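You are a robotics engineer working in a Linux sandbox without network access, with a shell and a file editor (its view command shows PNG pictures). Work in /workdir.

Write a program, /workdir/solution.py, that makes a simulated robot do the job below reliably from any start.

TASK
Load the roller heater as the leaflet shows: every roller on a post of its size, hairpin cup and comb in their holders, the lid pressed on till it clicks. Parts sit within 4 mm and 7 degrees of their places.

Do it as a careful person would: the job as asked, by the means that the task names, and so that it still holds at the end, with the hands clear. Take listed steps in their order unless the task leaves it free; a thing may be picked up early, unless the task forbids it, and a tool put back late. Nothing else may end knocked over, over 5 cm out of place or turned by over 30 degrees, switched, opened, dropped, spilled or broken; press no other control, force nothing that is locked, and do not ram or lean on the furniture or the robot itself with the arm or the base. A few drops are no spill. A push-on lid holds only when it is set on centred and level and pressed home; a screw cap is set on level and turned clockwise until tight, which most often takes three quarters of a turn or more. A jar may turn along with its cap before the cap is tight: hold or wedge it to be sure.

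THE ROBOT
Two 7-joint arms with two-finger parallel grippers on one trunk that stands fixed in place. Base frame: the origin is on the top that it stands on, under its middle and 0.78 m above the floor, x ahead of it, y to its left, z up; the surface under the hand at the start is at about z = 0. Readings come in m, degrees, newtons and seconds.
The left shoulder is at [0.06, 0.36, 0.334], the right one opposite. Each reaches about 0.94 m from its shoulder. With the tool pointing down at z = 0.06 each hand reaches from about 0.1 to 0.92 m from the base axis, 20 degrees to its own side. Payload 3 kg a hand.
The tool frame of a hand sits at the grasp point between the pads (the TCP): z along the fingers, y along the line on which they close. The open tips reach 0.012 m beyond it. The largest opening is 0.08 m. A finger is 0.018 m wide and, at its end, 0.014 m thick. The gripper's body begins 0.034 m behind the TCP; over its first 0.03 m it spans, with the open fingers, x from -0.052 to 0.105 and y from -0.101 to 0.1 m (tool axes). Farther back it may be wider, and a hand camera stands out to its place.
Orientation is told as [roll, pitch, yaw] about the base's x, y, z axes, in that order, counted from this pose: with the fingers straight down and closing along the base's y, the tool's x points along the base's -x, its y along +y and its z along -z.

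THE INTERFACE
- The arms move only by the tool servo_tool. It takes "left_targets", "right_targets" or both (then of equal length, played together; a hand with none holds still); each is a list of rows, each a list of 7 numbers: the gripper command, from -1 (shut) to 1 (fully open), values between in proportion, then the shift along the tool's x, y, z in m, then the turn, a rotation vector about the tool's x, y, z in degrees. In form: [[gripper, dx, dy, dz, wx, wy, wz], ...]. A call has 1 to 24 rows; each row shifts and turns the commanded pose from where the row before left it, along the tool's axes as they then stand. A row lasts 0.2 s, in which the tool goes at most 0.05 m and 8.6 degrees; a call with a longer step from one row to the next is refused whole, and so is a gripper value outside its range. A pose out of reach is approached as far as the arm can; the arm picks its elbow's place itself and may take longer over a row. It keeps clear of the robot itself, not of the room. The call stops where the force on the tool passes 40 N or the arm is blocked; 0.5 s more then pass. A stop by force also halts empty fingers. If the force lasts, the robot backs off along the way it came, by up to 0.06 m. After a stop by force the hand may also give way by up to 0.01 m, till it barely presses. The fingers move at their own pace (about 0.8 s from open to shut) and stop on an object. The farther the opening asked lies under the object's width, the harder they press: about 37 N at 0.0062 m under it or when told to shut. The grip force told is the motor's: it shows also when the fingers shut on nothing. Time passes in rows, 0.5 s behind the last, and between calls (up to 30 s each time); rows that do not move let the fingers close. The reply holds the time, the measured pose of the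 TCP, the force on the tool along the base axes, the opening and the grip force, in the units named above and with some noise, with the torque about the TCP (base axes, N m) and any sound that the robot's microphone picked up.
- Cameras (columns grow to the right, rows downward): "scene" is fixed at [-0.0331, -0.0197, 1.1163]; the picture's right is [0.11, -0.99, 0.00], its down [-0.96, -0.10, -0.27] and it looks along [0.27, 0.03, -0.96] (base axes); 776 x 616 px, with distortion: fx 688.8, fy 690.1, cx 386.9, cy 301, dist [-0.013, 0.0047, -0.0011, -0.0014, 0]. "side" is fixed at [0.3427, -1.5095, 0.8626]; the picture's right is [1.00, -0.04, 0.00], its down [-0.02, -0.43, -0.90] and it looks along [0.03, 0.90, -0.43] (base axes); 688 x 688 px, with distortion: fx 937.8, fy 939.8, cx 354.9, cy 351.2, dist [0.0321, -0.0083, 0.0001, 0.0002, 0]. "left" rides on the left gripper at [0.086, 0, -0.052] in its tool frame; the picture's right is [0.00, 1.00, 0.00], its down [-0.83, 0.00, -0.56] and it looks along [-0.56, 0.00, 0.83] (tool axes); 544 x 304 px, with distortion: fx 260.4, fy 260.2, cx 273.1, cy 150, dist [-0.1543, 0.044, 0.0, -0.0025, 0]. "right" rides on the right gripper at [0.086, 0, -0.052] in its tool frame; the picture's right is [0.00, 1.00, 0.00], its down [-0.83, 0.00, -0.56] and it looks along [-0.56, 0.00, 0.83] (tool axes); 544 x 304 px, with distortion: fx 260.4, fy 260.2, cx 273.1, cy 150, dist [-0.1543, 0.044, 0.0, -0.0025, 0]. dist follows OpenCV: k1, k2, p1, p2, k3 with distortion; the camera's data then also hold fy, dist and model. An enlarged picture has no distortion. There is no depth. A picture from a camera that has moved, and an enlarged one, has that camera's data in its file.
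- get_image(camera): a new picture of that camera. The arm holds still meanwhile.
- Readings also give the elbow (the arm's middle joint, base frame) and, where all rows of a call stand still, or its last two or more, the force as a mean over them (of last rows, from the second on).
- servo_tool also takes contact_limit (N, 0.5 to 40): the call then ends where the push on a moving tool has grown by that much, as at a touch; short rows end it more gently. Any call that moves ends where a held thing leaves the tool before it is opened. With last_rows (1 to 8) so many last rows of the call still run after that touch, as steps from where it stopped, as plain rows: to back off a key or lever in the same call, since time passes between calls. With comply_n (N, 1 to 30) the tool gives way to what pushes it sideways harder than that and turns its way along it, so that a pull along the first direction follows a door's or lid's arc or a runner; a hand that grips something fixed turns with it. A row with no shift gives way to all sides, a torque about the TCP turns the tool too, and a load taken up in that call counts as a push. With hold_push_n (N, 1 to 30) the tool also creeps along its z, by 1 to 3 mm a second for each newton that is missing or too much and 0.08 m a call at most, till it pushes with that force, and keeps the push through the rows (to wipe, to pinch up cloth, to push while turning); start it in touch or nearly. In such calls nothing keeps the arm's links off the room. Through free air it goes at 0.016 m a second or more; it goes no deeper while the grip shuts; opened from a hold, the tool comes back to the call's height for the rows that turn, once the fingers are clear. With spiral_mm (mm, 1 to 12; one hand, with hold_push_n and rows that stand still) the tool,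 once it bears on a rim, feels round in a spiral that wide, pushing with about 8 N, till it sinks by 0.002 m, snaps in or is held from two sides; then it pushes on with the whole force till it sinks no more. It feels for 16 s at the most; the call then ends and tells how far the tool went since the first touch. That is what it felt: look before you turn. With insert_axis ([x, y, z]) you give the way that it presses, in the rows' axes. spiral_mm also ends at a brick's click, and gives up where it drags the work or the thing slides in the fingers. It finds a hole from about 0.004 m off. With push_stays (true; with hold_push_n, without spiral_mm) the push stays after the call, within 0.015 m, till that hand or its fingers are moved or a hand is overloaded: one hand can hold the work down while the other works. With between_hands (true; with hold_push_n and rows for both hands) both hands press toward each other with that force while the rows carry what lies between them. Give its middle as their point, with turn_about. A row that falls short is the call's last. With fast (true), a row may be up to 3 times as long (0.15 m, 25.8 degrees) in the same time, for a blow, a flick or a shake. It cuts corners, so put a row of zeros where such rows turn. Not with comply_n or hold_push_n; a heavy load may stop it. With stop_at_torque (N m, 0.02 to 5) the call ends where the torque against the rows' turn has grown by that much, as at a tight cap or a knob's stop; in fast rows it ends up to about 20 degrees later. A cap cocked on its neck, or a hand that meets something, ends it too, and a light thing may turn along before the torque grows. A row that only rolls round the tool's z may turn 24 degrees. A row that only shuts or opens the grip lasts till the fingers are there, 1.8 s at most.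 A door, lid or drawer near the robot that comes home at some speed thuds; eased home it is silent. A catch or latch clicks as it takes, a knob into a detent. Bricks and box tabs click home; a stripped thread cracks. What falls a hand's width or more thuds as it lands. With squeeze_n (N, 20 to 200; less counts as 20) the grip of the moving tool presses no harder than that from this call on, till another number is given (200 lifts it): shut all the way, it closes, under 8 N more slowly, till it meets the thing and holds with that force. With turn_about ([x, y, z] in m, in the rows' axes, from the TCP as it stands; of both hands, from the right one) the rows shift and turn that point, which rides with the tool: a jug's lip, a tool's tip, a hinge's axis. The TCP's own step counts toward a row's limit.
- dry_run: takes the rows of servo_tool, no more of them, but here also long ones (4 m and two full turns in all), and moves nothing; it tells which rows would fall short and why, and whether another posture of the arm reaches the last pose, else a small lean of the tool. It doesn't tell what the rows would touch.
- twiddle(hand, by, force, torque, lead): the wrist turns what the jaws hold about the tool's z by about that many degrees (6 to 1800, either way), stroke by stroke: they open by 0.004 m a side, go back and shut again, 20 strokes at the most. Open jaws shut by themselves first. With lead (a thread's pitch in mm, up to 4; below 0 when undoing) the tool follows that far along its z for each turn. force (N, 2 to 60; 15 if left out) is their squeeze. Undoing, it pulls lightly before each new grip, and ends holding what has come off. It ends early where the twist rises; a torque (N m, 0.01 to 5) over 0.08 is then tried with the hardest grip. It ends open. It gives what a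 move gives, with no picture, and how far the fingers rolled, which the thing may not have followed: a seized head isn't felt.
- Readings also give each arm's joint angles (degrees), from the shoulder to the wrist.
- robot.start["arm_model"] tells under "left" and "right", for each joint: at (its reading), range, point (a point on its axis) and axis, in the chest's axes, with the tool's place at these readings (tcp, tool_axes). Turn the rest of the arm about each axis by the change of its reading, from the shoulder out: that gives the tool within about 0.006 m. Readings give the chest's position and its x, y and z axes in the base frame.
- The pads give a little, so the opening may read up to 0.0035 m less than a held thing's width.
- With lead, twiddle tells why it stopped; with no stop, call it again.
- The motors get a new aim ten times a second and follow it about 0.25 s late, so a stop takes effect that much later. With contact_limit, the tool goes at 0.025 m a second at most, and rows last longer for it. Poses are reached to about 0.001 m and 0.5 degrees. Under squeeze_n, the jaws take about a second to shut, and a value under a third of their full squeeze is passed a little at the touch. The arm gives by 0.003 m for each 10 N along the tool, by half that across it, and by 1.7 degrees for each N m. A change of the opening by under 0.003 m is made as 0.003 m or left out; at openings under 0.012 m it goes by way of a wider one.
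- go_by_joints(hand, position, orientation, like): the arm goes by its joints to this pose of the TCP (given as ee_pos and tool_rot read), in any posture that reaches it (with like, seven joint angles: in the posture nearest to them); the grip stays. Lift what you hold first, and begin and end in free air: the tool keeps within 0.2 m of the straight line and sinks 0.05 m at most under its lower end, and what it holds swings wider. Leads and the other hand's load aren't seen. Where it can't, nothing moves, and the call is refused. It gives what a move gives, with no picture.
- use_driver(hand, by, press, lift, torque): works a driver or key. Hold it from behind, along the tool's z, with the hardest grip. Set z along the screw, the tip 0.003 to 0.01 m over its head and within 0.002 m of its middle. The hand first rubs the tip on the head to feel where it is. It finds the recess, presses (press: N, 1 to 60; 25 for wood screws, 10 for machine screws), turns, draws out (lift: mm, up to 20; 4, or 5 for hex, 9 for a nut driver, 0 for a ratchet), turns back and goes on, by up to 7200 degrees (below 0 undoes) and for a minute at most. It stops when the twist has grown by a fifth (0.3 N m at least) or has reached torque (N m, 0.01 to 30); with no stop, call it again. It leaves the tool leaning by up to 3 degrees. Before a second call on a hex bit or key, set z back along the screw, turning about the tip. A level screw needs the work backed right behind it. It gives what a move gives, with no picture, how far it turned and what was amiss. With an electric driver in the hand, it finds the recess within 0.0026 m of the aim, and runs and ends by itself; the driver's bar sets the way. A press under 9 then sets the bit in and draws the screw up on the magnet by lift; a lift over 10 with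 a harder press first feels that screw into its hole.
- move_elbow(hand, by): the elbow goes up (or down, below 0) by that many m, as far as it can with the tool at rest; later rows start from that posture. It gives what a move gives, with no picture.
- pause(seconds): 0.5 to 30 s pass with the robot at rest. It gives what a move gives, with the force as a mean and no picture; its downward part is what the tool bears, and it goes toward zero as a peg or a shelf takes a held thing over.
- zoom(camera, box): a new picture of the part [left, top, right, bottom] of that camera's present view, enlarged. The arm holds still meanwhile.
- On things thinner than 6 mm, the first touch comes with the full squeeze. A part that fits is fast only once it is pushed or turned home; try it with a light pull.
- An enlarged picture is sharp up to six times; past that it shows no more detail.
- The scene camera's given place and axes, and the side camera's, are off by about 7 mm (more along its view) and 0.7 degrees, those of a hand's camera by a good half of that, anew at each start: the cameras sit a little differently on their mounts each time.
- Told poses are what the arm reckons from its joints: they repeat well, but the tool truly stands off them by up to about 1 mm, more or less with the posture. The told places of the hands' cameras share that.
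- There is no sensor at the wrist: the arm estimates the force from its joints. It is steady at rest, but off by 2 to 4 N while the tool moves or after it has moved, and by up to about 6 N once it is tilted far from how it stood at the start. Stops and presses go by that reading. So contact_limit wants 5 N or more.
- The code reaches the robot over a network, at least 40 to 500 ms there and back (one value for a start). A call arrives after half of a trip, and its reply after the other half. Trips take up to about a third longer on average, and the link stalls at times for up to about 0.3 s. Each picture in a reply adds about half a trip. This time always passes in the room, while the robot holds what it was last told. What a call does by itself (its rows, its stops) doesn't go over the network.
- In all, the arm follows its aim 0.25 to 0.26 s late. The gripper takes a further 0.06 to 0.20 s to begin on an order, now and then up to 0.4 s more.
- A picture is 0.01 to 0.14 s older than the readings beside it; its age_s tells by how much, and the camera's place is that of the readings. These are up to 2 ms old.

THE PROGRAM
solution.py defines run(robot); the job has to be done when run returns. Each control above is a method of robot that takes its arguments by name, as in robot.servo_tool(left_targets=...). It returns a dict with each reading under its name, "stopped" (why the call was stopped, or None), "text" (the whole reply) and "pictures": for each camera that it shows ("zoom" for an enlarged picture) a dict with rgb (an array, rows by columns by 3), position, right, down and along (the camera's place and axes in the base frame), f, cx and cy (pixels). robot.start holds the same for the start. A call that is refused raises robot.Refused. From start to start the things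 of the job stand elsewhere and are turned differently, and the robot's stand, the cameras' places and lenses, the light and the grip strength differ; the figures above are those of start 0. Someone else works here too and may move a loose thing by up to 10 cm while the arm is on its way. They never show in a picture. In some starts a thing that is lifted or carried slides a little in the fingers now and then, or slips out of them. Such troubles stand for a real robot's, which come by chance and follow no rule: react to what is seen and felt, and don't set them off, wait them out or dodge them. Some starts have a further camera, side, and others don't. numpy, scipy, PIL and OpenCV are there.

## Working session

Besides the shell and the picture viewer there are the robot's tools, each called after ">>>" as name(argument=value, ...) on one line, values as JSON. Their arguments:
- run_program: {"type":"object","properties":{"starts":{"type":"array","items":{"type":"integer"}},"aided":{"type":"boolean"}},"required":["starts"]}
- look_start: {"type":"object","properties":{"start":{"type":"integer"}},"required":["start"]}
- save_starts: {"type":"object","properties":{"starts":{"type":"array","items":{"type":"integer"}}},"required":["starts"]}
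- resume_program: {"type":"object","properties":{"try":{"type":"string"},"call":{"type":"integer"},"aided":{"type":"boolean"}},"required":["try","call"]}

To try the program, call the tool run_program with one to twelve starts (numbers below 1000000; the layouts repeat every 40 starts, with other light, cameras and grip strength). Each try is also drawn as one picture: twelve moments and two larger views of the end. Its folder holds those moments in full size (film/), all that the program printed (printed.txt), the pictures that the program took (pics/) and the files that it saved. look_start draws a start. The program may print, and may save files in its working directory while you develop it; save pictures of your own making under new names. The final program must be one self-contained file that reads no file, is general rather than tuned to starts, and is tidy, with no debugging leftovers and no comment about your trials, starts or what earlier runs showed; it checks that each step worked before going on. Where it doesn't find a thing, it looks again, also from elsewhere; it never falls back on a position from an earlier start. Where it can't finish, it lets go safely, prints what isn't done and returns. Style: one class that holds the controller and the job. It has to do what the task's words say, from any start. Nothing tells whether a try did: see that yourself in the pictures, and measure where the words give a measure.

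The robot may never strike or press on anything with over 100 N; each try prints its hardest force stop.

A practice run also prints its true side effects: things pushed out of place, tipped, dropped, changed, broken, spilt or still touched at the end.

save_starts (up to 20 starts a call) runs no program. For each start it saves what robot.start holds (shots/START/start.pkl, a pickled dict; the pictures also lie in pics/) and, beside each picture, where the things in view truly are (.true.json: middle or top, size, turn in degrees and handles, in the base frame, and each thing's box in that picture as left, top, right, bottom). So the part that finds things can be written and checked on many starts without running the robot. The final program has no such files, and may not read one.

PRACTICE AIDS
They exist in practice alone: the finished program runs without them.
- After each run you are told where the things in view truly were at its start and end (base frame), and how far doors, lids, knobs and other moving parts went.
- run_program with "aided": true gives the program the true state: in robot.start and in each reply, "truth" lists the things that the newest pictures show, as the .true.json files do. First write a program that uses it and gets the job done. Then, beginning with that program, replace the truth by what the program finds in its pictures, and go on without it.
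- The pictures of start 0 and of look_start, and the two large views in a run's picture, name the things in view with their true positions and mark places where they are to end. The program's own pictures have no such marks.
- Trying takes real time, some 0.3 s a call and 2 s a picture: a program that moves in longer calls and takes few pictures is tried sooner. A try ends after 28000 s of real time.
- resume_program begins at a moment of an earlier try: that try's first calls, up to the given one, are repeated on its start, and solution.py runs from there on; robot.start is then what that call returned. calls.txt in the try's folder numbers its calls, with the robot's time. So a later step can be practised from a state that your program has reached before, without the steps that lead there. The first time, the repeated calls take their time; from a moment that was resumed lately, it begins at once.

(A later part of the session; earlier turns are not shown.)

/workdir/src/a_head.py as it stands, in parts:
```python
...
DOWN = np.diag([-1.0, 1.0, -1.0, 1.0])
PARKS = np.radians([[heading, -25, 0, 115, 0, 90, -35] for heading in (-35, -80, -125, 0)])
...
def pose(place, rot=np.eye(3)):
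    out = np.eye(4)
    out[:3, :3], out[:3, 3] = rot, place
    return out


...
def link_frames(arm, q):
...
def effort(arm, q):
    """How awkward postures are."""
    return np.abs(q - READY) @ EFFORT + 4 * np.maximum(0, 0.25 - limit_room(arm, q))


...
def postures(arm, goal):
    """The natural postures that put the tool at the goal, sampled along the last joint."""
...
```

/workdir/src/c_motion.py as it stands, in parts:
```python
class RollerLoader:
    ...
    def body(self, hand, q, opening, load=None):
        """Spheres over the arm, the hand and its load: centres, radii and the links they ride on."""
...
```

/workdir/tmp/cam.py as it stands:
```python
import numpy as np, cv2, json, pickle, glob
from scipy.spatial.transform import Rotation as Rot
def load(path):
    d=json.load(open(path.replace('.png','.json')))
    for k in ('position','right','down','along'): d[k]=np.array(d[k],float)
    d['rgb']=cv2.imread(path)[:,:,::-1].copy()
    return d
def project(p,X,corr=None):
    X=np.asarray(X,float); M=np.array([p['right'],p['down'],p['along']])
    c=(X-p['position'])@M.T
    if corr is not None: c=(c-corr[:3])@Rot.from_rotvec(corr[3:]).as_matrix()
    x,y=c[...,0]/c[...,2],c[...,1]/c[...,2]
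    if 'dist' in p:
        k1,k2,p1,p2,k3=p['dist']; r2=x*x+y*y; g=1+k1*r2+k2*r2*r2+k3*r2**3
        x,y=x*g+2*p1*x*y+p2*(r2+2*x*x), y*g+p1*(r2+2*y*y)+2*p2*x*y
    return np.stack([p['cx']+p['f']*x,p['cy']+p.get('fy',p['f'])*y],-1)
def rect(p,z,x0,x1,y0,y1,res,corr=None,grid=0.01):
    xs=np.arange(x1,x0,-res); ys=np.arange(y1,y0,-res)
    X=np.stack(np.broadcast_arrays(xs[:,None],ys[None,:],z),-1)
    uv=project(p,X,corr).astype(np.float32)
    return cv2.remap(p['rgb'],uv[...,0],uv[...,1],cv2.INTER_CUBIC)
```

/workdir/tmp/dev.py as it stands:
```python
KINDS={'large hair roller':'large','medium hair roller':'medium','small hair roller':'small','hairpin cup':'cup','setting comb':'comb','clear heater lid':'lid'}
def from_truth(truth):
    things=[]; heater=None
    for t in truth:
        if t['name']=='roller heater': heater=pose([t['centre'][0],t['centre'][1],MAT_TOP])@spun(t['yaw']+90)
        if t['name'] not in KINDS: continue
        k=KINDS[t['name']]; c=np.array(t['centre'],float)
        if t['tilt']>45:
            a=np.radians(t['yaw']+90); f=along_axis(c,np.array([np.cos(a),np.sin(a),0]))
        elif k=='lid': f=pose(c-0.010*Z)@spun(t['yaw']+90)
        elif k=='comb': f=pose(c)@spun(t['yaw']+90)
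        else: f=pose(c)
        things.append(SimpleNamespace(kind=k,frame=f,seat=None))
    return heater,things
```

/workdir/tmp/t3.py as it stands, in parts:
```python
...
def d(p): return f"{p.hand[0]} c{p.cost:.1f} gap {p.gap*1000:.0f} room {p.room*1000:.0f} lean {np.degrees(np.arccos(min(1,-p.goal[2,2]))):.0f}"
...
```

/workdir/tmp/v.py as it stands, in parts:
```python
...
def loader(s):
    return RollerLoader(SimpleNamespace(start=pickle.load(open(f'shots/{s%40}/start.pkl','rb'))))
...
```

```bash
cd /workdir && grep -A14 "TAKE comb" runs/013_start21/log.txt | cut -c1-230 | tail -42; echo; echo ==== 22; grep -A22 "TAKE comb" runs/015_start22/log.txt | grep -v REFUSED | cut -c1-260 | head -36
```

```text
TAKE comb [0.21  0.32  0.029] right 11.325409200722197 0.018999999999999982 
  servo r {} t=446.3 p=[0.3984, -0.5965, 0.5306] rot=[-0.1, 0.0, 0.1] F=[-0.1, 1.2, 0.3] T=[0.03, 0.05, -0.18] w=0.0208 g=0.0 stop=None []
Setback: go_by_joints was refused: it found no way there; nothing moved
  SNAP 78 survey
  HEATER [0. 0. 0.]
  SEATED cup 0 [-0.  0.  0.]
TAKE comb [0.21  0.32  0.029] right 11.325409200722197 0.018999999999999982 
Setback: go_by_joints was refused: it found no way there; nothing moved
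  SNAP 79 survey
  HEATER [0. 0. 0.]
  SEATED cup 0 [-0.  0.  0.]
TAKE comb [0.21  0.32  0.029] left 12.18269681602495 0.009103404835062764 
  servo l {} t=480.9 p=[0.3986, 0.5972, 0.5307] rot=[0.0, 0.0, 0.1] F=[1.1, 0.6, 0.4] T=[-0.07, 0.18, -0.11] w=0.0208 g=0.0 stop=None []
  SNAP 80 take comb
  servo l {} t=485.8 p=[0.2101, 0.2681, 0.0854] rot=[0.1, 48.1, -89.9] F=[2.2, 0.6, 2.1] T=[-0.63, 0.29, 0.25] w=0.0208 g=0.0 stop=None []
  SNAP 81 take comb
  servo l {} t=486.8 p=[0.2102, 0.268, 0.0707] rot=[0.1, 48.0, -89.9] F=[0.7, -0.1, 0.7] T=[-0.3, 0.08, 0.11] w=0.0208 g=0.0 stop=None []
  servo l {'contact_limit': 10} t=488.5 p=[0.2099, 0.2682, 0.0458] rot=[0.1, 47.9, -89.9] F=[2.8, -0.5, 1.4] T=[-0.55, 0.27, 0.48] w=0.0208 g=0.0 stop=None []
  servo l {'squeeze_n': 40} t=489.7 p=[0.2099, 0.2683, 0.0458] rot=[0.1, 47.9, -89.9] F=[2.8, -0.5, 1.4] T=[-0.56, 0.28, 0.48] w=0.0048 g=23.9 stop=None []
  servo l {} t=491.3 p=[0.2095, 0.2684, 0.1557] rot=[0.1, 47.9, -89.9] F=[1.8, 0.8, -2.3] T=[-0.08, 0.23, -0.06] w=0.0048 g=23.9 stop=None []
SEAT left 0 0.006 12.255933992893342 0.001389048146682387
  SNAP 82 seat comb
  INHAND comb [-0.0002 -0.0001 -0.0002] 0 -90.0
  servo l {} t=494.4 p=[0.2103, 0.0337, 0.1702] rot=[0.4, 47.8, -89.6] F=[2.0, 0.3, 0.7] T=[-0.49, 0.33, 0.05] w=0.0048 g=23.8 stop=None []
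  servo l {'contact_limit': 7} t=497.8 p=[0.2096, 0.0338, 0.1011] rot=[0.4, 47.8, -89.6] F=[1.5, 0.9, 1.5] T=[-0.57, 0.13, 0.13] w=0.0048 g=23.9 stop=None []
  servo l {'contact_limit': 7} t=499.6 p=[0.2095, 0.0326, 0.088] rot=[0.8, 47.7, -89.6] F=[2.2, -2.0, 0.7] T=[-0.33, 0.22, 0.35] w=0.0048 g=24.1 stop=stopped in row 4 (left hand): the force on the tool changed by as much as was as

==== 22
TAKE comb [0.2106 0.3201 0.029 ]  right 11.2 0.021 
  #400 servo r {} t=728.0 p=[0.3986, -0.5965, 0.53] rot=[0.0, 0.1, 0.0] F=[1.7, 0.4, -0.1] T=[-0.15, 0.15, 0.03] w=0.021 g=0.1 stop=None []
  #405 servo r {} t=739.3 p=[0.2625, 0.2598, 0.1782] rot=[5.3, 36.1, -82.2] F=[1.6, 0.0, -0.7] T=[0.06, -0.04, 0.06] w=0.021 g=0.1 stop=stopped in row 2 (left hand): the arm was blocked (arm near the other arm); the commanded pose is now the measured one []
Setback: the right hand ended 57 mm from its goal (stopped in row 2 (left hand): the arm was blocked (arm near the other arm); the commanded pose is now the measured one)
SURVEY shots 119 122 missing {} seated 11
TAKE comb [0.2106 0.3201 0.029 ]  right 11.2 0.0209 
  #416 servo r {} t=761.6 p=[0.2267, 0.2651, 0.1621] rot=[1.8, 36.2, -87.7] F=[1.7, -1.9, 0.2] T=[0.26, 0.1, 0.04] w=0.021 g=0.1 stop=None []
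Setback: the right hand ended 18 mm from its goal (None)
SURVEY shots 123 126 missing {} seated 11
TAKE comb [0.2106 0.3201 0.029 ]  right 11.2 0.0209 
  #427 servo r {} t=785.0 p=[0.2271, 0.2655, 0.1626] rot=[1.6, 36.0, -87.8] F=[1.2, -2.2, 0.6] T=[0.13, 0.05, 0.01] w=0.021 g=0.0 stop=None []
Setback: the right hand ended 18 mm from its goal (None)
SURVEY shots 127 130 missing {} seated 11
TAKE comb [0.2106 0.3201 0.029 ]  right 11.2 0.0209 
  #438 servo r {} t=805.6 p=[0.2487, 0.2621, 0.1723] rot=[4.0, 36.2, -84.5] F=[2.7, -0.1, -1.6] T=[0.06, 0.15, 0.15] w=0.021 g=0.0 stop=stopped in row 3 (left hand): the arm was blocked (arm near the other arm); the commanded pose is now the measured one []
Setback: the right hand ended 42 mm from its goal (stopped in row 3 (left hand): the arm was blocked (arm near the other arm); the commanded pose is now the measured one)
SURVEY shots 131 134 missing {} seated 11
TAKE comb [0.2106 0.3201 0.029 ]  right 11.2 0.0209 
  #449 servo r {} t=827.9 p=[0.2322, 0.2643, 0.1648] rot=[2.2, 36.2, -86.9] F=[2.3, 0.4, -1.1] T=[0.05, 0.14, 0.12] w=0.021 g=0.0 stop=None []
Setback: the right hand ended 24 mm from its goal (None)
SURVEY shots 135 138 missing {} seated 11
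TAKE comb [0.2106 0.3201 0.029 ]  right 11.2 0.0209 
  #460 servo r {} t=850.3 p=[0.2271, 0.2656, 0.1626] rot=[1.6, 36.1, -87.9] F=[2.5, -1.2, -1.5] T=[0.16, 0.24, 0.13] w=0.021 g=0.0 stop=None []
Setback: the right hand ended 18 mm from its goal (None)
Setback: no clear way for the right arm
Setback: no clear way for the right arm
Setback: no clear way for the right arm
Not loaded: comb (1), lid (1)
```

```bash
cd /workdir && grep -A13 "TAKE large \[ 0.1108" runs/015_start22/log.txt | cut -c1-250; echo; grep -A16 "LOAD lid" runs/015_start5/log.txt | cut -c1-260; echo; grep -B5 -A6 "held thing left" runs/015_start5/log.txt | cut -c1-280 | head -16
```

```text
TAKE large [ 0.1108 -0.222   0.0199] lying left 11.6 0.0059 
  #110 servo l {} t=237.3 p=[0.1629, -0.2227, 0.1499] rot=[0.0, -11.8, 178.5] F=[0.1, 1.0, -0.5] T=[-0.1, 0.13, -0.02] w=0.0777 g=0.0 stop=None []
  SNAP 40 left take large
  SIGHT large moved [0.7 1.7 2.1] err [0.5 1.7 2. ] [1. 1.]
  #116 servo l {} t=249.8 p=[0.1106, -0.2201, 0.0631] rot=[-1.9, -18.0, -91.4] F=[0.6, -1.4, -1.3] T=[0.19, 0.07, -0.05] w=0.0777 g=0.0 stop=None []
  SNAP 41 left take large
  SIGHT large moved [-0.   0.8  0.1] err [0.5 2.5 2.1] [0.99 1.  ]
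  #118 servo l {} t=251.5 p=[0.111, -0.2195, 0.0483] rot=[-1.8, -18.0, -91.9] F=[1.0, -0.5, 0.6] T=[0.15, 0.08, 0.09] w=0.0777 g=0.0 stop=None []
  #119 servo l {'contact_limit': 10} t=253.3 p=[0.1112, -0.2193, 0.0244] rot=[-1.4, -17.9, -91.9] F=[2.1, 1.1, 4.3] T=[0.02, -0.11, 0.05] w=0.0777 g=0.1 stop=None []
  #120 servo l {'squeeze_n': 40} t=255.3 p=[0.1112, -0.2196, 0.0229] rot=[-1.6, -17.7, -92.0] F=[2.2, -1.8, -0.3] T=[0.2, 0.34, 0.04] w=0.0522 g=19.9 stop=None []
  #121 servo l {} t=256.8 p=[0.1078, -0.2191, 0.0233] rot=[-1.7, -17.7, -92.1] F=[-3.0, -0.8, 0.5] T=[0.16, 0.24, 0.08] w=0.0765 g=0.1 stop=None []
Setback: the left hand did not get hold of the large part
  #122 servo l {} t=258.6 p=[0.1076, -0.2191, 0.1485] rot=[-1.5, -17.7, -92.0] F=[0.3, 0.3, -0.2] T=[-0.11, 0.07, 0.11] w=0.0783 g=0.1 stop=None []
SURVEY shots 42 45 missing {} seated 3

  LOAD lid slid [ 0.8  0.  -0.7] 0.1 err [-0.  -0.5  1.4] [0.86 0.51]
  #444 servo l {} t=775.0 p=[0.3668, 0.1403, 0.2279] rot=[0.0, -0.2, -89.8] F=[0.5, 2.1, -2.7] T=[-0.12, 0.16, 0.04] w=0.0138 g=37.2 stop=None []
  #445 servo l {'contact_limit': 7} t=776.0 p=[0.3666, 0.1392, 0.2251] rot=[0.0, -0.2, -89.9] F=[-0.1, 1.6, -1.3] T=[-0.07, 0.1, 0.05] w=0.0138 g=36.8 stop=None []
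  #446 servo l {'contact_limit': 7} t=780.5 p=[0.3671, 0.1395, 0.1445] rot=[0.0, -0.2, -89.9] F=[0.4, 1.5, -0.8] T=[-0.29, 0.07, 0.01] w=0.0138 g=37.0 stop=stopped in row 18 (left hand): the force on the tool changed by as much as was asked; the commanded pose
  #447 servo l {'hold_push_n': 12} t=782.7 p=[0.3672, 0.1391, 0.1443] rot=[0.0, -0.2, -89.8] F=[-3.5, 2.9, 8.0] T=[-0.12, 0.01, 0.01] w=0.0138 g=37.0 stop=None []
  #448 servo l {'hold_push_n': 18} t=784.8 p=[0.3673, 0.139, 0.1441] rot=[-0.1, -0.1, -89.8] F=[-4.7, 5.2, 15.8] T=[-0.13, 0.16, 0.03] w=0.0138 g=36.5 stop=None []
  #449 servo l {'hold_push_n': 24} t=787.0 p=[0.3668, 0.1397, 0.1432] rot=[0.1, -0.2, -89.9] F=[-7.7, 6.2, 22.0] T=[0.15, -0.11, 0.13] w=0.0138 g=37.0 stop=None ['heard: snap']
  #450 servo l {} t=789.1 p=[0.3668, 0.1397, 0.1431] rot=[0.0, -0.2, -89.9] F=[-0.3, 0.9, 0.0] T=[-0.09, -0.11, 0.05] w=0.0198 g=0.0 stop=None []
  #451 servo l {} t=790.3 p=[0.3664, 0.1392, 0.1848] rot=[0.1, -0.3, -89.9] F=[0.1, 2.0, 0.5] T=[-0.09, -0.04, -0.12] w=0.0198 g=0.1 stop=None []
Setback: the left hand ended 8 mm from its goal (None)
  GONE medium [0.3628 0.119  0.081 ] 2 0.4098227539153595 err [-0.2  0.  -0. ]
  GONE small [0.3118 0.233  0.081 ] 0 0.3 err [-0.2  0.  -0. ]
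  GONE small [0.3118 0.119  0.081 ] 2 0.3 err [-0.2  1.  -0. ]
  GONE small [0.3118 0.176  0.081 ] 1 0.3 err [-1.2  0.  -0. ]
  SNAP 136 left survey
  SNAP 137 left survey
  SNAP 138 left survey

  SNAP 87 left take small
  SIGHT small moved [ 0.  -0.2 -0.2] err [-0.3 -0.2 -0.4] [1. 1.]
  #283 servo l {} t=515.0 p=[0.3174, -0.2896, 0.0846] rot=[0.0, -0.1, -90.0] F=[-0.4, 1.6, 1.2] T=[-0.17, 0.1, 0.1] w=0.041 g=0.2 stop=None []
  #284 servo l {'contact_limit': 10} t=516.9 p=[0.3174, -0.2898, 0.06] rot=[0.0, -0.1, -90.0] F=[2.0, 1.2, 0.1] T=[-0.02, 0.24, 0.09] w=0.041 g=0.1 stop=None []
  #285 servo l {'squeeze_n': 40} t=518.2 p=[0.3173, -0.2897, 0.0597] rot=[0.0, -0.1, -90.0] F=[1.4, 1.1, 0.1] T=[-0.03, 0.14, 0.1] w=0.0247 g=37.3 stop=None []
  #286 servo l {} t=519.7 p=[0.3171, -0.2894, 0.1343] rot=[0.0, 0.0, -90.0] F=[1.2, 1.6, 0.7] T=[-0.14, 0.19, 0.08] w=0.0 g=21.3 stop=stopped in row 4 (left hand): the held thing left the tool; the commanded pose is now the measured one []
Setback: the left hand ended 35 mm from its goal (stopped in row 4 (left hand): the held thing left the tool; the commanded pose is now the measured one)
  #287 servo l {} t=520.9 p=[0.3168, -0.2893, 0.1791] rot=[0.0, -0.1, -90.0] F=[-0.1, 2.9, -0.4] T=[-0.32, 0.05, -0.02] w=0.0 g=21.7 stop=None []
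SEAT left 2 0 2.5 0.0099
Setback: the small part slipped out of the left hand
SURVEY shots 88 91 missing {} seated 8
TAKE small [ 0.3173 -0.288   0.0396]  left 2.7 0.0118 
  #295 servo l {} t=534.7 p=[0.3981, 0.5972, 0.5308] rot=[-0.1, -0.1, 0.0] F=[0.0, -0.3, 1.2] T=[0.15, -0.05, 0.05] w=0.0406 g=0.0 stop=None []
```

```bash
cd /workdir && cat > tmp/g2.py <<'E'
exec(open('tmp/v.py').read())
R=loader(22)
def T(p,r): return pose(p,Rotation.from_euler('xyz',r,degrees=True).as_matrix())@DOWN
for name,p,r in (('blocked',[0.2267,0.2651,0.1621],[1.8,36.2,-87.7]),('blocked',[0.2625,0.2598,0.1782],[5.3,36.1,-82.2])):
    q=postures(R.arms['right'],T(p,r)); q=q[np.argsort(effort(R.arms['right'],q))[[0,5,10]]]
    for x in q:
        c,rad,l=R.body('right',x,.02); print(name,np.degrees(x).round(),link_frames(R.arms['right'],x)[4]@np.r_[R.arms['right'].points[3],1])
        for m in PARKS:
            o,orad,ol=R.body('left',m,.04); d=cdist(c,o)-rad[:,None]-orad
            print('   ',np.degrees(m[0]),{(a,b):round(1000*d[l==a][:,ol==b].min()) for a in (4,5,6,7) for b in (0,1,2,3) if d[l==a][:,ol==b].min()<.09})
print(T([0.2267,0.2651,0.1621],[1.8,36.2,-87.7]))
E
python tmp/g2.py; grep -A12 "TAKE comb" runs/015_start5/log.txt | grep -v REFUSED| cut -c1-200; grep -l "near the" runs/*/printed.txt runs/*/log.txt; grep -ho "near the [a-z' ]*" runs/*/printed.txt runs/*/log.txt | sort | uniq -c; cat tmp/e4.py tmp/g1.py | head -50
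```

```text
blocked [  45.   29.   24.  126.  -30.   -7. -177.] [ 0.19 -0.18  0.57  1.  ]
    -35.0 {(6, 1): 77, (7, 0): 69, (7, 1): 62}
    -80.0 {(7, 0): 69, (7, 1): 51}
    -125.00000000000001 {(7, 0): 69, (7, 1): 84}
    0.0 {(7, 0): 69, (7, 1): 74}
blocked [  41.   31.   26.  122.  -53.   -5. -157.] [ 0.21 -0.19  0.57  1.  ]
    -35.0 {(6, 1): 77, (7, 0): 69, (7, 1): 62}
    -80.0 {(7, 0): 69, (7, 1): 51}
    -125.00000000000001 {(7, 0): 69, (7, 1): 84}
    0.0 {(7, 0): 69, (7, 1): 74}
blocked [  36.   33.   31.  120.  -66.   -2. -147.] [ 0.22 -0.19  0.56  1.  ]
    -35.0 {(6, 1): 77, (7, 0): 69, (7, 1): 62}
    -80.0 {(7, 0): 69, (7, 1): 51}
    -125.00000000000001 {(7, 0): 69, (7, 1): 84}
    0.0 {(7, 0): 69, (7, 1): 74}
blocked [ 55.  25.  23. 122.  55.  -0. 102.] [ 0.15 -0.18  0.59  1.  ]
    -35.0 {(7, 1): 75}
    -80.0 {(7, 1): 68}
    -125.00000000000001 {}
    0.0 {}
blocked [  30.   31.   36.  123.  -48.   -1. -172.] [ 0.23 -0.21  0.57  1.  ]
    -35.0 {(7, 1): 75}
    -80.0 {(7, 1): 68}
    -125.00000000000001 {}
    0.0 {}
blocked [  21.   37.   45.  119.  -68.    4. -157.] [ 0.26 -0.22  0.55  1.  ]
    -35.0 {(7, 1): 75}
    -80.0 {(7, 1): 68}
    -125.00000000000001 {}
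    0.0 {}
[[-0.03  1.    0.01  0.23]
 [ 0.81  0.02  0.59  0.27]
 [ 0.59  0.03 -0.81  0.16]
 [ 0.    0.    0.    1.  ]]
TAKE comb [0.2605 0.4194 0.029 ]  right 6.5 0.0182 
  #402 servo r {} t=706.6 p=[0.3978, -0.5966, 0.5307] rot=[0.2, 0.2, 0.1] F=[2.7, -0.9, -0.7] T=[0.26, 0.35, 0.02] w=0.0211 g=0.0 stop=None []
  #407 servo r {} t=719.4 p=[0.2604, 0.4363, 0.1567] rot=[-0.2, -11.7, 89.8] F=[1.5, -0.4, -0.3] T=[0.08, 0.07, 0.15] w=0.0211 g=0.0 stop=None []
  SNAP 122 right take comb
  SIGHT comb moved [-0.8  0.1 -0. ] err [-0.2 -0.4  0. ] [1.   0.85]
  #410 servo r {} t=721.5 p=[0.2594, 0.4364, 0.0864] rot=[0.0, -12.2, 90.3] F=[0.3, 0.3, -0.4] T=[0.02, 0.07, 0.05] w=0.0211 g=0.0 stop=None []
  SNAP 123 right take comb
  SIGHT comb moved [-0.   0.1 -0.1] err [-0.2 -0.4 -0.1] [1. 1.]
  #412 servo r {} t=723.0 p=[0.2594, 0.4369, 0.0715] rot=[0.0, -12.2, 90.3] F=[2.1, -0.5, -0.5] T=[0.18, 0.04, -0.03] w=0.0211 g=0.1 stop=None []
  #413 servo r {'contact_limit': 10} t=724.7 p=[0.26, 0.4369, 0.0458] rot=[0.0, -12.2, 90.3] F=[1.4, 0.7, -2.3] T=[0.25, -0.01, 0.2] w=0.0211 g=0.1 stop=None []
runs/015_start22/printed.txt
runs/015_start22/log.txt
      6 near the other arm
import sys; sys.argv=['x']; exec(open('tmp/t3.py').read().split("if __name__")[0])
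for run,s in (('012_start21',21),('012_start17',17)):
    S=pickle.load(open(f'runs/{run}/shots.pkl','rb')); R=make(s); q=S[-1]['q']; print({h:np.degrees(q[h]).round() for h in q})
    ql=follow(R.arms['left'],q['left'],moved(tool_pose(R.arms['left'],q['left']),.08*Z))[-1]
    o,sz,lk=R.body('left',ql,.04)
    for a in range(-125,-30,10):
        p=PARK.copy(); p[0]=np.radians(a); c,r,l=R.body('right',p,.04); D=cdist(c,o)-r[:,None]-sz; D[l==0]=1
        i,j=np.unravel_index(D.argmin(),D.shape); print(a,'%.3f'%D.min(),l[i],lk[j],c[i],o[j])
import sys; sys.path.insert(0,'tmp')
from cam import *
from scipy.optimize import least_squares
np.set_printoptions(precision=4,suppress=True,linewidth=150)
P='runs/006_start7/pics/'
a=load(P+'029_zoom.png'); b=load(P+'026_zoom.png')
def back(p,u,v,axis,val):
    d=p['along']+p['right']*(u-p['cx'])/p['f']+p['down']*(v-p['cy'])/p['f']
    return p['position']+d*(val-p['position'][axis])/d[axis]
ua=[(136,153),(273,130),(408,106),(545,83),(152,268),(279,247),(406,225),(168,380),(296,357),(424,335)]
ub=[(1349,98),(1352,171),(1354,254),(1357,346),(1183,97),(1177,164),(1170,238),(1025,96),(1012,163),(997,237)]
A=np.array([back(a,u,v,2,.094) for u,v in ua]); Bq=np.array([back(b,u-776,v,2,.094) for u,v in ub])
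oa=np.array([0,A[:4,1].mean()-.09,0]); ob=np.array([0,Bq[:4,1].mean()-.09,0])
print(np.c_[A-oa-[.345,.09,0],Bq-ob-[.345,.09,0]])
print('offs',oa,ob)
for n,(u,v),z in (('c1',(53,135),.036),('c2',(632,35),.036),('c3',(712,462),.036),('c4',(115,570),.036),('ring',(562,274),.056),('dot',(637,437),.038),('s1',(164,501),.052),('s2',(444,453),.052),('s3',(448,480),.052),('s4',(167,527),.052),('d1',(78,131),.044),('d2',(607,44),.044),('d3',(667,365),.044),('d4',(123,458),.044)):
    print(n,back(a,u,v,2,z)-oa-[.345,.09,0])
print('roller tops',back(b,1020-776,604,2,.071)-ob,back(b,1309-776,607,2,.071)-ob)
y=Bq[3,1]; print('L post base front',back(b,1357-776,507,1,y-.0115),'dia',back(b,1400-776,400,1,y)-back(b,1313-776,400,1,y),'top dia',back(b,1390-776,346,1,y)-back(b,1324-776,346,1,y))
y=Bq[6,1]; print('M post base front',back(b,1170-776,385,1,y-.008),'dia',back(b,1201-776,320,1,y)-back(b,1141-776,320,1,y),'top dia',back(b,1191-776,238,1,y)-back(b,1149-776,238,1,y))
y=Bq[9,1]; print('S post base front',back(b,1000-776,381,1,y-.005),'dia',back(b,1020-776,320,1,y)-back(b,980-776,320,1,y),'top dia',back(b,1008-776,238,1,y)-back(b,985-776,238,1,y))
yr=back(a,562,274,2,.056)[1]-oa[1]+ob[1]
print('ring',back(b,1070-776,438,1,yr),back(b,1168-776,438,1,yr)-back(b,972-776,438,1,yr),back(b,1070-776,520,1,yr-.0265))
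for v in (541,553,568): print('deck',back(b,400,v,1,.09-.1265+ob[1]))
for v in (586,603): print('base',back(b,400,v,1,.09-.14+ob[1]))
ys=back(a,446,466,2,.052)[1]-oa[1]+ob[1]
print('slot',back(b,826-776,347,1,ys),back(b,826-776,388,1,ys),back(b,848-776,347,1,ys)-back(b,804-776,347,1,ys))
```

```bash
cd /workdir; ls; wc -l src/*.py tmp/x5.py tmp/dev.py; cat src/a_head.py
```

```text
pics
runs
shots
solution.py
src
src_old
start0
tmp
  382 src/a_head.py
  208 src/b_vision.py
  266 src/c_motion.py
  162 src/d_plan.py
  300 src/e_sight.py
  185 src/f_job.py
   58 tmp/x5.py
   14 tmp/dev.py
 1575 total
"""Load the roller heater: rollers on their posts, cup and comb in their holders, lid pressed on."""
from itertools import product
from types import SimpleNamespace

import cv2
import numpy as np
from numpy.linalg import inv, norm
from scipy.ndimage import gaussian_filter1d, uniform_filter
from scipy.sparse.csgraph import dijkstra
from scipy.spatial.distance import cdist
from scipy.spatial.transform import Rotation

HANDS = ("right", "left")
OTHER = {"right": "left", "left": "right"}
X, Y, Z = np.eye(3)
DOWN = np.diag([-1.0, 1.0, -1.0, 1.0])
PARKS = np.radians([[heading, -25, 0, 115, 0, 90, -35] for heading in (-35, -80, -125, 0)])
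PARK = PARKS[0]
READY = np.radians([20, -15, 0, 140, 0, 50, -10])
LENS, GAZE = np.array([0.086, 0, -0.052]), np.array([-0.5, 0, 0.866])
NATURAL = np.radians([[-60, -50, -55, 0, -90, -180, -180], [110, 70, 55, 180, 90, 180, 180]])
EFFORT = np.array([0.3, 0.3, 0.7, 0.1, 0.9, 0.2, 0.3])
MAST = np.array([(0, 0, 0.03, 0.055), (0.055, 0, 0.1, 0.03), (0, 0, 0.1, 0.035)]
                + [(0.03 - 0.3 * z, 0, z, 0.03) for z in np.arange(0.14, 0.7, 0.04)])

# Sizes in m. A thing's frame sits in the middle of its body, with z toward its top.
HALF = {
    "large": np.array([0.020, 0.020, 0.031]),
    "medium": np.array([0.016, 0.016, 0.031]),
    "small": np.array([0.0125, 0.0125, 0.031]),
    "cup": np.array([0.0225, 0.0225, 0.023]),
    "comb": np.array([0.0025, 0.060, 0.020]),
    "lid": np.array([0.083, 0.131, 0.0425]),
}
ROLLERS = ("large", "medium", "small")
FLAT = ("comb", "lid")
SQUEEZE = {"cup": 25}
RELEASE = {"cup": (0, 0.005), "comb": (0, 0.003, 0.006), "lid": (0,)}
ENTRY = {"cup": 0.012, "comb": 0.014, "lid": 0.075}
HANDLE = np.array([0.007, 0.030, 0.010])
CARRY_HEIGHT = 0.128
TIME_LIMIT = 2000
PASSING_COST, DETOUR_COST, EASY = 3, 6, 7.5
MAT, MAT_TOP = np.array([0.161, 0.440]), 0.009

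# The heater's frame sits in the middle of its foot, with x toward the large posts.
BASE = np.array([0.110, 0.140, 0.034])
DECK_AT, DECK = np.array([0.022, 0.0]), np.array([0.0785, 0.1265, 0.041])
POST_TOP, RING_TOP, SLOT_TOP = 0.085, 0.053, 0.048
POST_RADIUS = {"large": 0.012, "medium": 0.009, "small": 0.0063}
SEATS = {
    "large": [(0.072, y, 0.041) for y in (0.093, 0.031, -0.031, -0.093)],
    "medium": [(0.018, y, 0.041) for y in (0.093, 0.036, -0.021)],
    "small": [(-0.033, y, 0.041) for y in (0.093, 0.036, -0.021)],
    "cup": [(-0.008, -0.086, 0.041)],
    "comb": [(-0.086, 0.045, 0.034)],
    "lid": [(0.022, 0.0, 0.034)],
}


class Setback(Exception):
    """A step did not go as planned; the job looks again and starts that step anew."""


# ---------------------------------------------------------------- geometry

def turn(axis, angle):
    """Rotation matrices about a unit axis, for one angle or an array of them."""
    k = np.cross(np.eye(3), axis)
    angle = np.asarray(angle, float)[..., None, None]
    return np.eye(3) + np.sin(angle) * k + (1 - np.cos(angle)) * (k @ k)


def apply(rot, vec):
    return (rot @ vec[..., None])[..., 0]


def back(rot):
    return rot.swapaxes(-1, -2)


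def dot(a, b):
    return (a * b).sum(-1)


def unit(vec):
    return vec / (norm(vec, axis=-1, keepdims=True) + 1e-12)


def pose(place, rot=np.eye(3)):
    out = np.eye(4)
    out[:3, :3], out[:3, 3] = rot, place
    return out


def spun(degrees, axis=Z):
    return pose(np.zeros(3), turn(axis, np.radians(degrees)))


def moved(frame, shift):
    return pose(shift) @ frame


def place_points(frame, points):
    return np.asarray(points) @ back(frame[..., :3, :3]) + frame[..., None, :3, 3]


def rotvec(rot):
    return Rotation.from_matrix(rot).as_rotvec()


def apart(a, b):
    """Distance in m and angle in degrees between two frames."""
    return norm(a[:3, 3] - b[:3, 3]), np.degrees(norm(rotvec(a[:3, :3].T @ b[:3, :3])))


def between(a, b, part):
    rot = a[:3, :3] @ Rotation.from_rotvec(part * rotvec(a[:3, :3].T @ b[:3, :3])).as_matrix()
    return pose(a[:3, 3] + part * (b[:3, 3] - a[:3, 3]), rot)


def along_axis(place, axis):
    """A frame with z along the axis and y level."""
    side = unit(np.cross(Z, axis)) if abs(axis[2]) < 0.999 else Y
    side = unit(side - axis * (side @ axis))
    return pose(place, np.column_stack([np.cross(side, axis), side, axis]))


def gap(centres, radii, solids):
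    """Least distance from each set of spheres to the solids (frame, half sizes, whether round)."""
    least = np.full(centres.shape[:-2], 1.0)
    for frame, half, is_round in solids:
        d = np.abs((centres - frame[:3, 3]) @ frame[:3, :3])
        if is_round:
            d[..., 0], d[..., 1] = np.hypot(d[..., 0], d[..., 1]), -1.0
        d -= half
        out = np.maximum(d, 0)
        least = np.minimum(least, (np.sqrt(dot(out, out)) + np.minimum(d.max(-1), 0) - radii).min(-1))
    return least


def tightness(room):
    """The cost of passing things so closely."""
    return 250 * np.maximum(0, 0.012 - room) + 700 * np.maximum(0, 0.005 - room)


def sphere_gap(centres, radii, others, other_radii):
    d = cdist(centres.reshape(-1, 3), others) - other_radii
    return (d.min(1).reshape(centres.shape[:-1]) - radii).min(-1)


def hand_spheres(opening):
    """The gripper with its camera and fingers as spheres (x, y, z, radius) in the tool's frame."""
    body = [(x, y, -0.045, 0.010) for x in (-0.01, 0.01) for y in np.linspace(-0.091, 0.091, 14)]
    body += [(0, y, -0.076, 0.028) for y in np.linspace(-0.074, 0.074, 8)]
    body += [(-0.041, y, z, 0.012) for y in (-0.008, 0.008) for z in (-0.057, -0.073)]
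    body += [(0.087, 0, -0.053, 0.019), (0.065, 0, -0.07, 0.01), (0.045, 0, -0.082, 0.01), (0, -0.062, -0.122, 0.026)]
    finger = ((0.007, 0.006), (0.008, -0.002), (0.012, -0.010), (0.018, -0.019), (0.021, -0.028))
    body += [(x, side * (opening / 2 + y), z, 0.0065) for x in (-0.004, 0.004) for side in (-1, 1) for y, z in finger]
    return np.array(body)


def thing_spheres(kind):
    half = HALF[kind]
    radius = min(half.min(), 0.02)
    steps = [np.linspace(radius - h, h - radius, int(np.ceil((h - radius) / max(radius, 0.005))) + 1) for h in half]
    return np.array([(*at, radius) for at in product(*steps)])


def placed_spheres(kind, frame):
    balls = thing_spheres(kind)
    return np.column_stack([place_points(frame, balls[:, :3]), balls[:, 3]])


def thing_solids(kind, frame):
    solids = [(frame, HALF[kind], kind not in FLAT)]
    if kind == "lid":
        solids.append((frame @ pose(Z * (HALF[kind][2] + HANDLE[2])), HANDLE, False))
    return solids


def settled(kind, grip):
    """A thing's frame in the tool's once the jaws have squared and centred it."""
    flat = kind in FLAT
    axis = grip[:3, 0] if flat else grip[:3, 2]
    wanted = np.sign(axis[1]) * Y if flat or abs(axis[1]) > 0.7 else unit(axis * [1, 0, 1])
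    return pose(grip[:3, 3] * [1, 0, 1], Rotation.align_vectors([wanted], [axis])[0].as_matrix() @ grip[:3, :3])


def block(frame, at, half_x, half_y, top, is_round=False):
    """A solid that rises from the frame's plane."""
    return frame @ pose([at[0], at[1], top / 2]), np.array([half_x, half_y, top / 2]), is_round


def heater_solids(frame):
    solids = [block(frame, (0, 0), *BASE), block(frame, DECK_AT, *DECK),
              block(frame, SEATS["cup"][0], 0.028, 0.028, RING_TOP, True),
              block(frame, SEATS["comb"][0], 0.007, 0.064, SLOT_TOP)]
    return solids + [block(frame, seat, radius, radius, POST_TOP, True)
                     for kind, radius in POST_RADIUS.items() for seat in SEATS[kind]]


# ---------------------------------------------------------------- grasps, as tool poses in a thing's frame

def span(kind, grasp):
    """The width of a thing between the fingers."""
    if kind == "lid":
        return 2 * HANDLE[0]
    return 2 * HALF[kind][2 if abs(grasp[2, 1]) > 0.7 else 0]


def top_grasps(kind):
    """Grasps at a thing's top, each with its cost."""
    top, leans = HALF[kind][2], range(-60, 61, 12)
    if kind == "lid":
        return [(pose((top + 0.0145) * Z) @ spun(spin) @ DOWN, 0) for spin in (90, 270)]
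    if kind == "comb":
        return [(pose(-top * Z) @ spun(roll, Y) @ pose([0, offset, 2 * top - 0.003]) @ spun(spin) @ DOWN @ spun(lean, Y),
                 30 * abs(offset) + abs(roll) / 5 + abs(lean) / 20)
                for offset, roll, spin, lean in product(np.linspace(-0.052, 0.052, 7), (0, 8, -8), (90, 270), leans)]
    return [(pose((top - 0.011) * Z) @ spun(spin) @ DOWN @ spun(lean, Y), abs(lean) / 15)
            for spin, lean in product(range(0, 360, 15), leans)]


def from_above(kind, frame):
    """The tool straight over the middle of a lying roller, closing across it."""
    up = unit(frame[2, :3] * [1, 1, 0])
    return pose(max(0.001, 0.0165 - HALF[kind][0]) * up, np.column_stack([Z, np.cross(-up, Z), -up]))


def grasps_on(kind, frame):
    """Grasps from above on a thing as it stands or lies."""
    if frame[2, 2] > 0.7:
        return top_grasps(kind)
    if frame[2, 2] < -0.7:
        return [(spun(180, X) @ grasp, cost) for grasp, cost in top_grasps(kind)]
    return [(pose(offset * Z) @ spun(roll) @ from_above(kind, frame) @ spun(lean, Y) @ spun(flip),
             abs(lean) / 40 + abs(roll) / 12)
            for offset, roll, flip, lean in product((-0.019, -0.012, 0, 0.019), (0, 12, -12), (0, 180), range(-45, 46, 9))]


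def lengthwise_grasps(kind, frame):
    """Grasps across the end faces of a lying roller, good only for setting it down elsewhere."""
    if abs(frame[2, 2]) > 0.7:
        return []
    return [(from_above(kind, frame) @ spun(spin) @ spun(lean, Y), DETOUR_COST + 2 + abs(lean) / 40)
            for spin, lean in product((90, 270), range(-45, 46, 9))]


def viewpoint(target, distance, spin, lean):
    """A tool pose from which the hand's camera looks at the target."""
    return pose(target) @ spun(spin) @ DOWN @ spun(lean, Y) @ pose(-LENS - distance * GAZE)


def takeovers(kind, grasp):
    """Top grasps for a second hand that stay clear of the first one's grasp, each with its cost."""
    if kind in ("cup", "lid") or abs(grasp[2, 1]) > 0.7:
        return []
    top, first, second = HALF[kind][2], hand_spheres(span(kind, grasp)), hand_spheres(2 * HALF[kind][0] + 0.016)
    places = [pose([0, y, top - 0.003]) for y in (0, 0.02, -0.02)] if kind == "comb" else [pose((top - 0.009) * Z)]
    spins = (90, 270) if kind == "comb" else range(0, 360, 30)
    tops, leans = zip(*[(place @ spun(spin) @ DOWN @ spun(lean, Y), lean)
                        for place, spin, lean in product(places, spins, (0, 12, -12))])
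    room = sphere_gap(place_points(np.array(tops), second[:, :3]), second[:, 3],
                      place_points(grasp, first[:, :3]), first[:, 3])
    return [(top, 300 * max(0, 0.016 - free) + abs(lean) / 10) for top, lean, free in zip(tops, leans, room) if free > 0.005]


# ---------------------------------------------------------------- the arms

def make_arm(start, hand):
    """Joint axes of an arm in the base frame, and spheres that cover its links."""
    model, chest, origin = start["arm_model"][hand], np.array(start["chest axes"]), np.array(start["chest position"])
    arm = SimpleNamespace(q0=np.radians(model["at"]), limits=np.radians(model["range"]),
                          points=np.array(model["point"]) @ chest + origin, axes=unit(np.array(model["axis"]) @ chest))
    arm.tool = pose(np.array(model["tcp"]) @ chest + origin,
                    Rotation.from_matrix((np.array(model["tool_axes"]) @ chest).T).as_matrix())
    shoulder, _, upper, elbow, wrist, _, flange = arm.points
    a2, a4, a6, ahead = arm.axes[1], arm.axes[3], arm.axes[5], arm.tool[:3, 2]
    fore = arm.axes[4] * np.sign(arm.axes[4] @ (wrist - elbow))
    flange = flange + ahead * (ahead @ (wrist - flange))
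    foot = shoulder * [1, 1, 0]
    rods = [(0, foot + 0.04 * Z - 0.085 * X, foot + 0.04 * Z - 0.01 * X, 0.085), (0, foot + 0.1 * Z, shoulder, 0.06),
            (1, shoulder - 0.07 * a2, shoulder + 0.07 * a2, 0.06), (2, shoulder, upper, 0.06),
            (3, elbow - 0.06 * a4, elbow + 0.06 * a4, 0.06), (4, wrist - 0.384 * fore, wrist - 0.22 * fore, 0.06),
            (5, wrist - 0.22 * fore - 0.03 * a6, wrist - 0.08 * fore - 0.085 * a6, 0.04),
            (5, wrist - 0.08 * a6, wrist, 0.05), (6, wrist, flange, 0.048),
            (6, flange - 0.04 * ahead, flange + 0.08 * ahead, 0.045)]
    balls = [(link, a + t * (b - a), radius) for link, a, b, radius in rods
             for t in np.linspace(0, 1, int(np.ceil(norm(b - a) / 0.045)) + 1)]
    arm.link, arm.centres, arm.radii = (np.array(column) for column in zip(*balls))
    return arm


def link_frames(arm, q):
    frames = [np.broadcast_to(np.eye(4), q.shape[:-1] + (4, 4))]
    for i in range(7):
        step = frames[0].copy()
        step[..., :3, :3] = turn(arm.axes[i], q[..., i] - arm.q0[i])
        step[..., :3, 3] = arm.points[i] - step[..., :3, :3] @ arm.points[i]
        frames.append(frames[-1] @ step)
    return np.stack(frames, -3)


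def tool_pose(arm, q):
    return link_frames(arm, q)[..., 7, :, :] @ arm.tool


def follow(arm, q, goal):
    """The postures passed when the tool goes straight to the goal with the least joint motion."""
    begin = tool_pose(arm, q)
    distance, angle = apart(begin, goal)
    path = [q]
    for part in np.linspace(0, 1, int(max(distance / 0.02, angle / 6)) + 2)[1:]:
        aim = between(begin, goal, part)
        for _ in range(3):
            frames = link_frames(arm, q)
            now = frames[7] @ arm.tool
            axes = apply(frames[:7, :3, :3], arm.axes)
            levers = now[:3, 3] - apply(frames[:7, :3, :3], arm.points) - frames[:7, :3, 3]
            jacobian = np.hstack([np.cross(axes, levers), axes]).T
            error = np.r_[aim[:3, 3] - now[:3, 3], rotvec(aim[:3, :3] @ now[:3, :3].T)]
            q = q + jacobian.T @ np.linalg.solve(jacobian @ jacobian.T + 1e-5 * np.eye(6), error)
        if limit_room(arm, q) < 0.03 or np.abs(q - path[-1]).max() > 0.2:
            return None
        path.append(q)


def limit_room(arm, q):
    return np.minimum(q - arm.limits[:, 0], arm.limits[:, 1] - q).min(-1)


def effort(arm, q):
    """How awkward postures are."""
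    return np.abs(q - READY) @ EFFORT + 4 * np.maximum(0, 0.25 - limit_room(arm, q))


def swing(axis, a, b):
    """The angle about the axis that takes a toward b."""
    a, b = (v - axis * dot(v, axis)[..., None] for v in (a, b))
    return np.arctan2(dot(axis, np.cross(a, b)), dot(a, b))


def two_swings(outer, inner, a, b, sign):
    """The angles about two crossing axes that take a to b; not a number where there are none."""
    k, normal = outer @ inner, np.cross(outer, inner)
    alpha = (k * dot(inner, a) - dot(outer, b)) / (k * k - 1)
    beta = (k * dot(outer, b) - dot(inner, a)) / (k * k - 1)
    rest = (dot(a, a) - alpha ** 2 - beta ** 2 - 2 * alpha * beta * k) / (normal @ normal)
    gamma = sign * np.sqrt(np.where(rest >= 0, rest, np.nan))
    middle = alpha[..., None] * outer + beta[..., None] * inner + gamma[..., None] * normal
    return swing(outer, middle, b), swing(inner, a, middle)


def postures(arm, goal):
    """The natural postures that put the tool at the goal, sampled along the last joint."""
    shoulder, _, _, elbow, wrist, _, flange = arm.points
    d7 = np.linspace(arm.limits[6, 0] + 0.12, arm.limits[6, 1] - 0.12, 64) - arm.q0[6]
    rot, undo = goal[:3, :3] @ arm.tool[:3, :3].T, turn(arm.axes[6], -d7)
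    wrist_rot = rot @ undo
    reach = shoulder - goal[:3, 3] - (undo @ (wrist - flange) + flange - arm.tool[:3, 3]) @ rot.T
    fore, upper = wrist - elbow, shoulder - elbow
    cosine = (fore @ fore + upper @ upper - dot(reach, reach)) / (2 * norm(fore) * norm(upper))
    bend = swing(arm.axes[3], fore, upper)
    d4 = bend - np.sign(bend) * np.arccos(np.where(np.abs(cosine) <= 1, cosine, np.nan))
    elbow_rot = turn(arm.axes[3], d4)
    found = []
    for wrist_sign, shoulder_sign in product((1, -1), repeat=2):
        d5, d6 = two_swings(arm.axes[4], arm.axes[5], apply(back(wrist_rot), reach), back(elbow_rot) @ upper - fore,
                            wrist_sign)
        whole = wrist_rot @ back(elbow_rot @ turn(arm.axes[4], d5) @ turn(arm.axes[5], d6))
        d1, d2 = two_swings(arm.axes[0], arm.axes[1], np.tile(arm.axes[2], (len(d7), 1)), whole @ arm.axes[2],
                            shoulder_sign)
        rest = back(turn(arm.axes[0], d1) @ turn(arm.axes[1], d2)) @ whole
        found.append(np.column_stack([d1, d2, swing(arm.axes[2], arm.axes[1], rest @ arm.axes[1]), d4, d5, d6, d7]))
    middle = arm.limits.mean(1)
    q = (np.vstack(found) + arm.q0 - middle + np.pi) % (2 * np.pi) - np.pi + middle
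    q = q[np.isfinite(q).all(1)]
    return q[(limit_room(arm, q) > 0.05) & ((q > NATURAL[0]) & (q < NATURAL[1])).all(1)]
```

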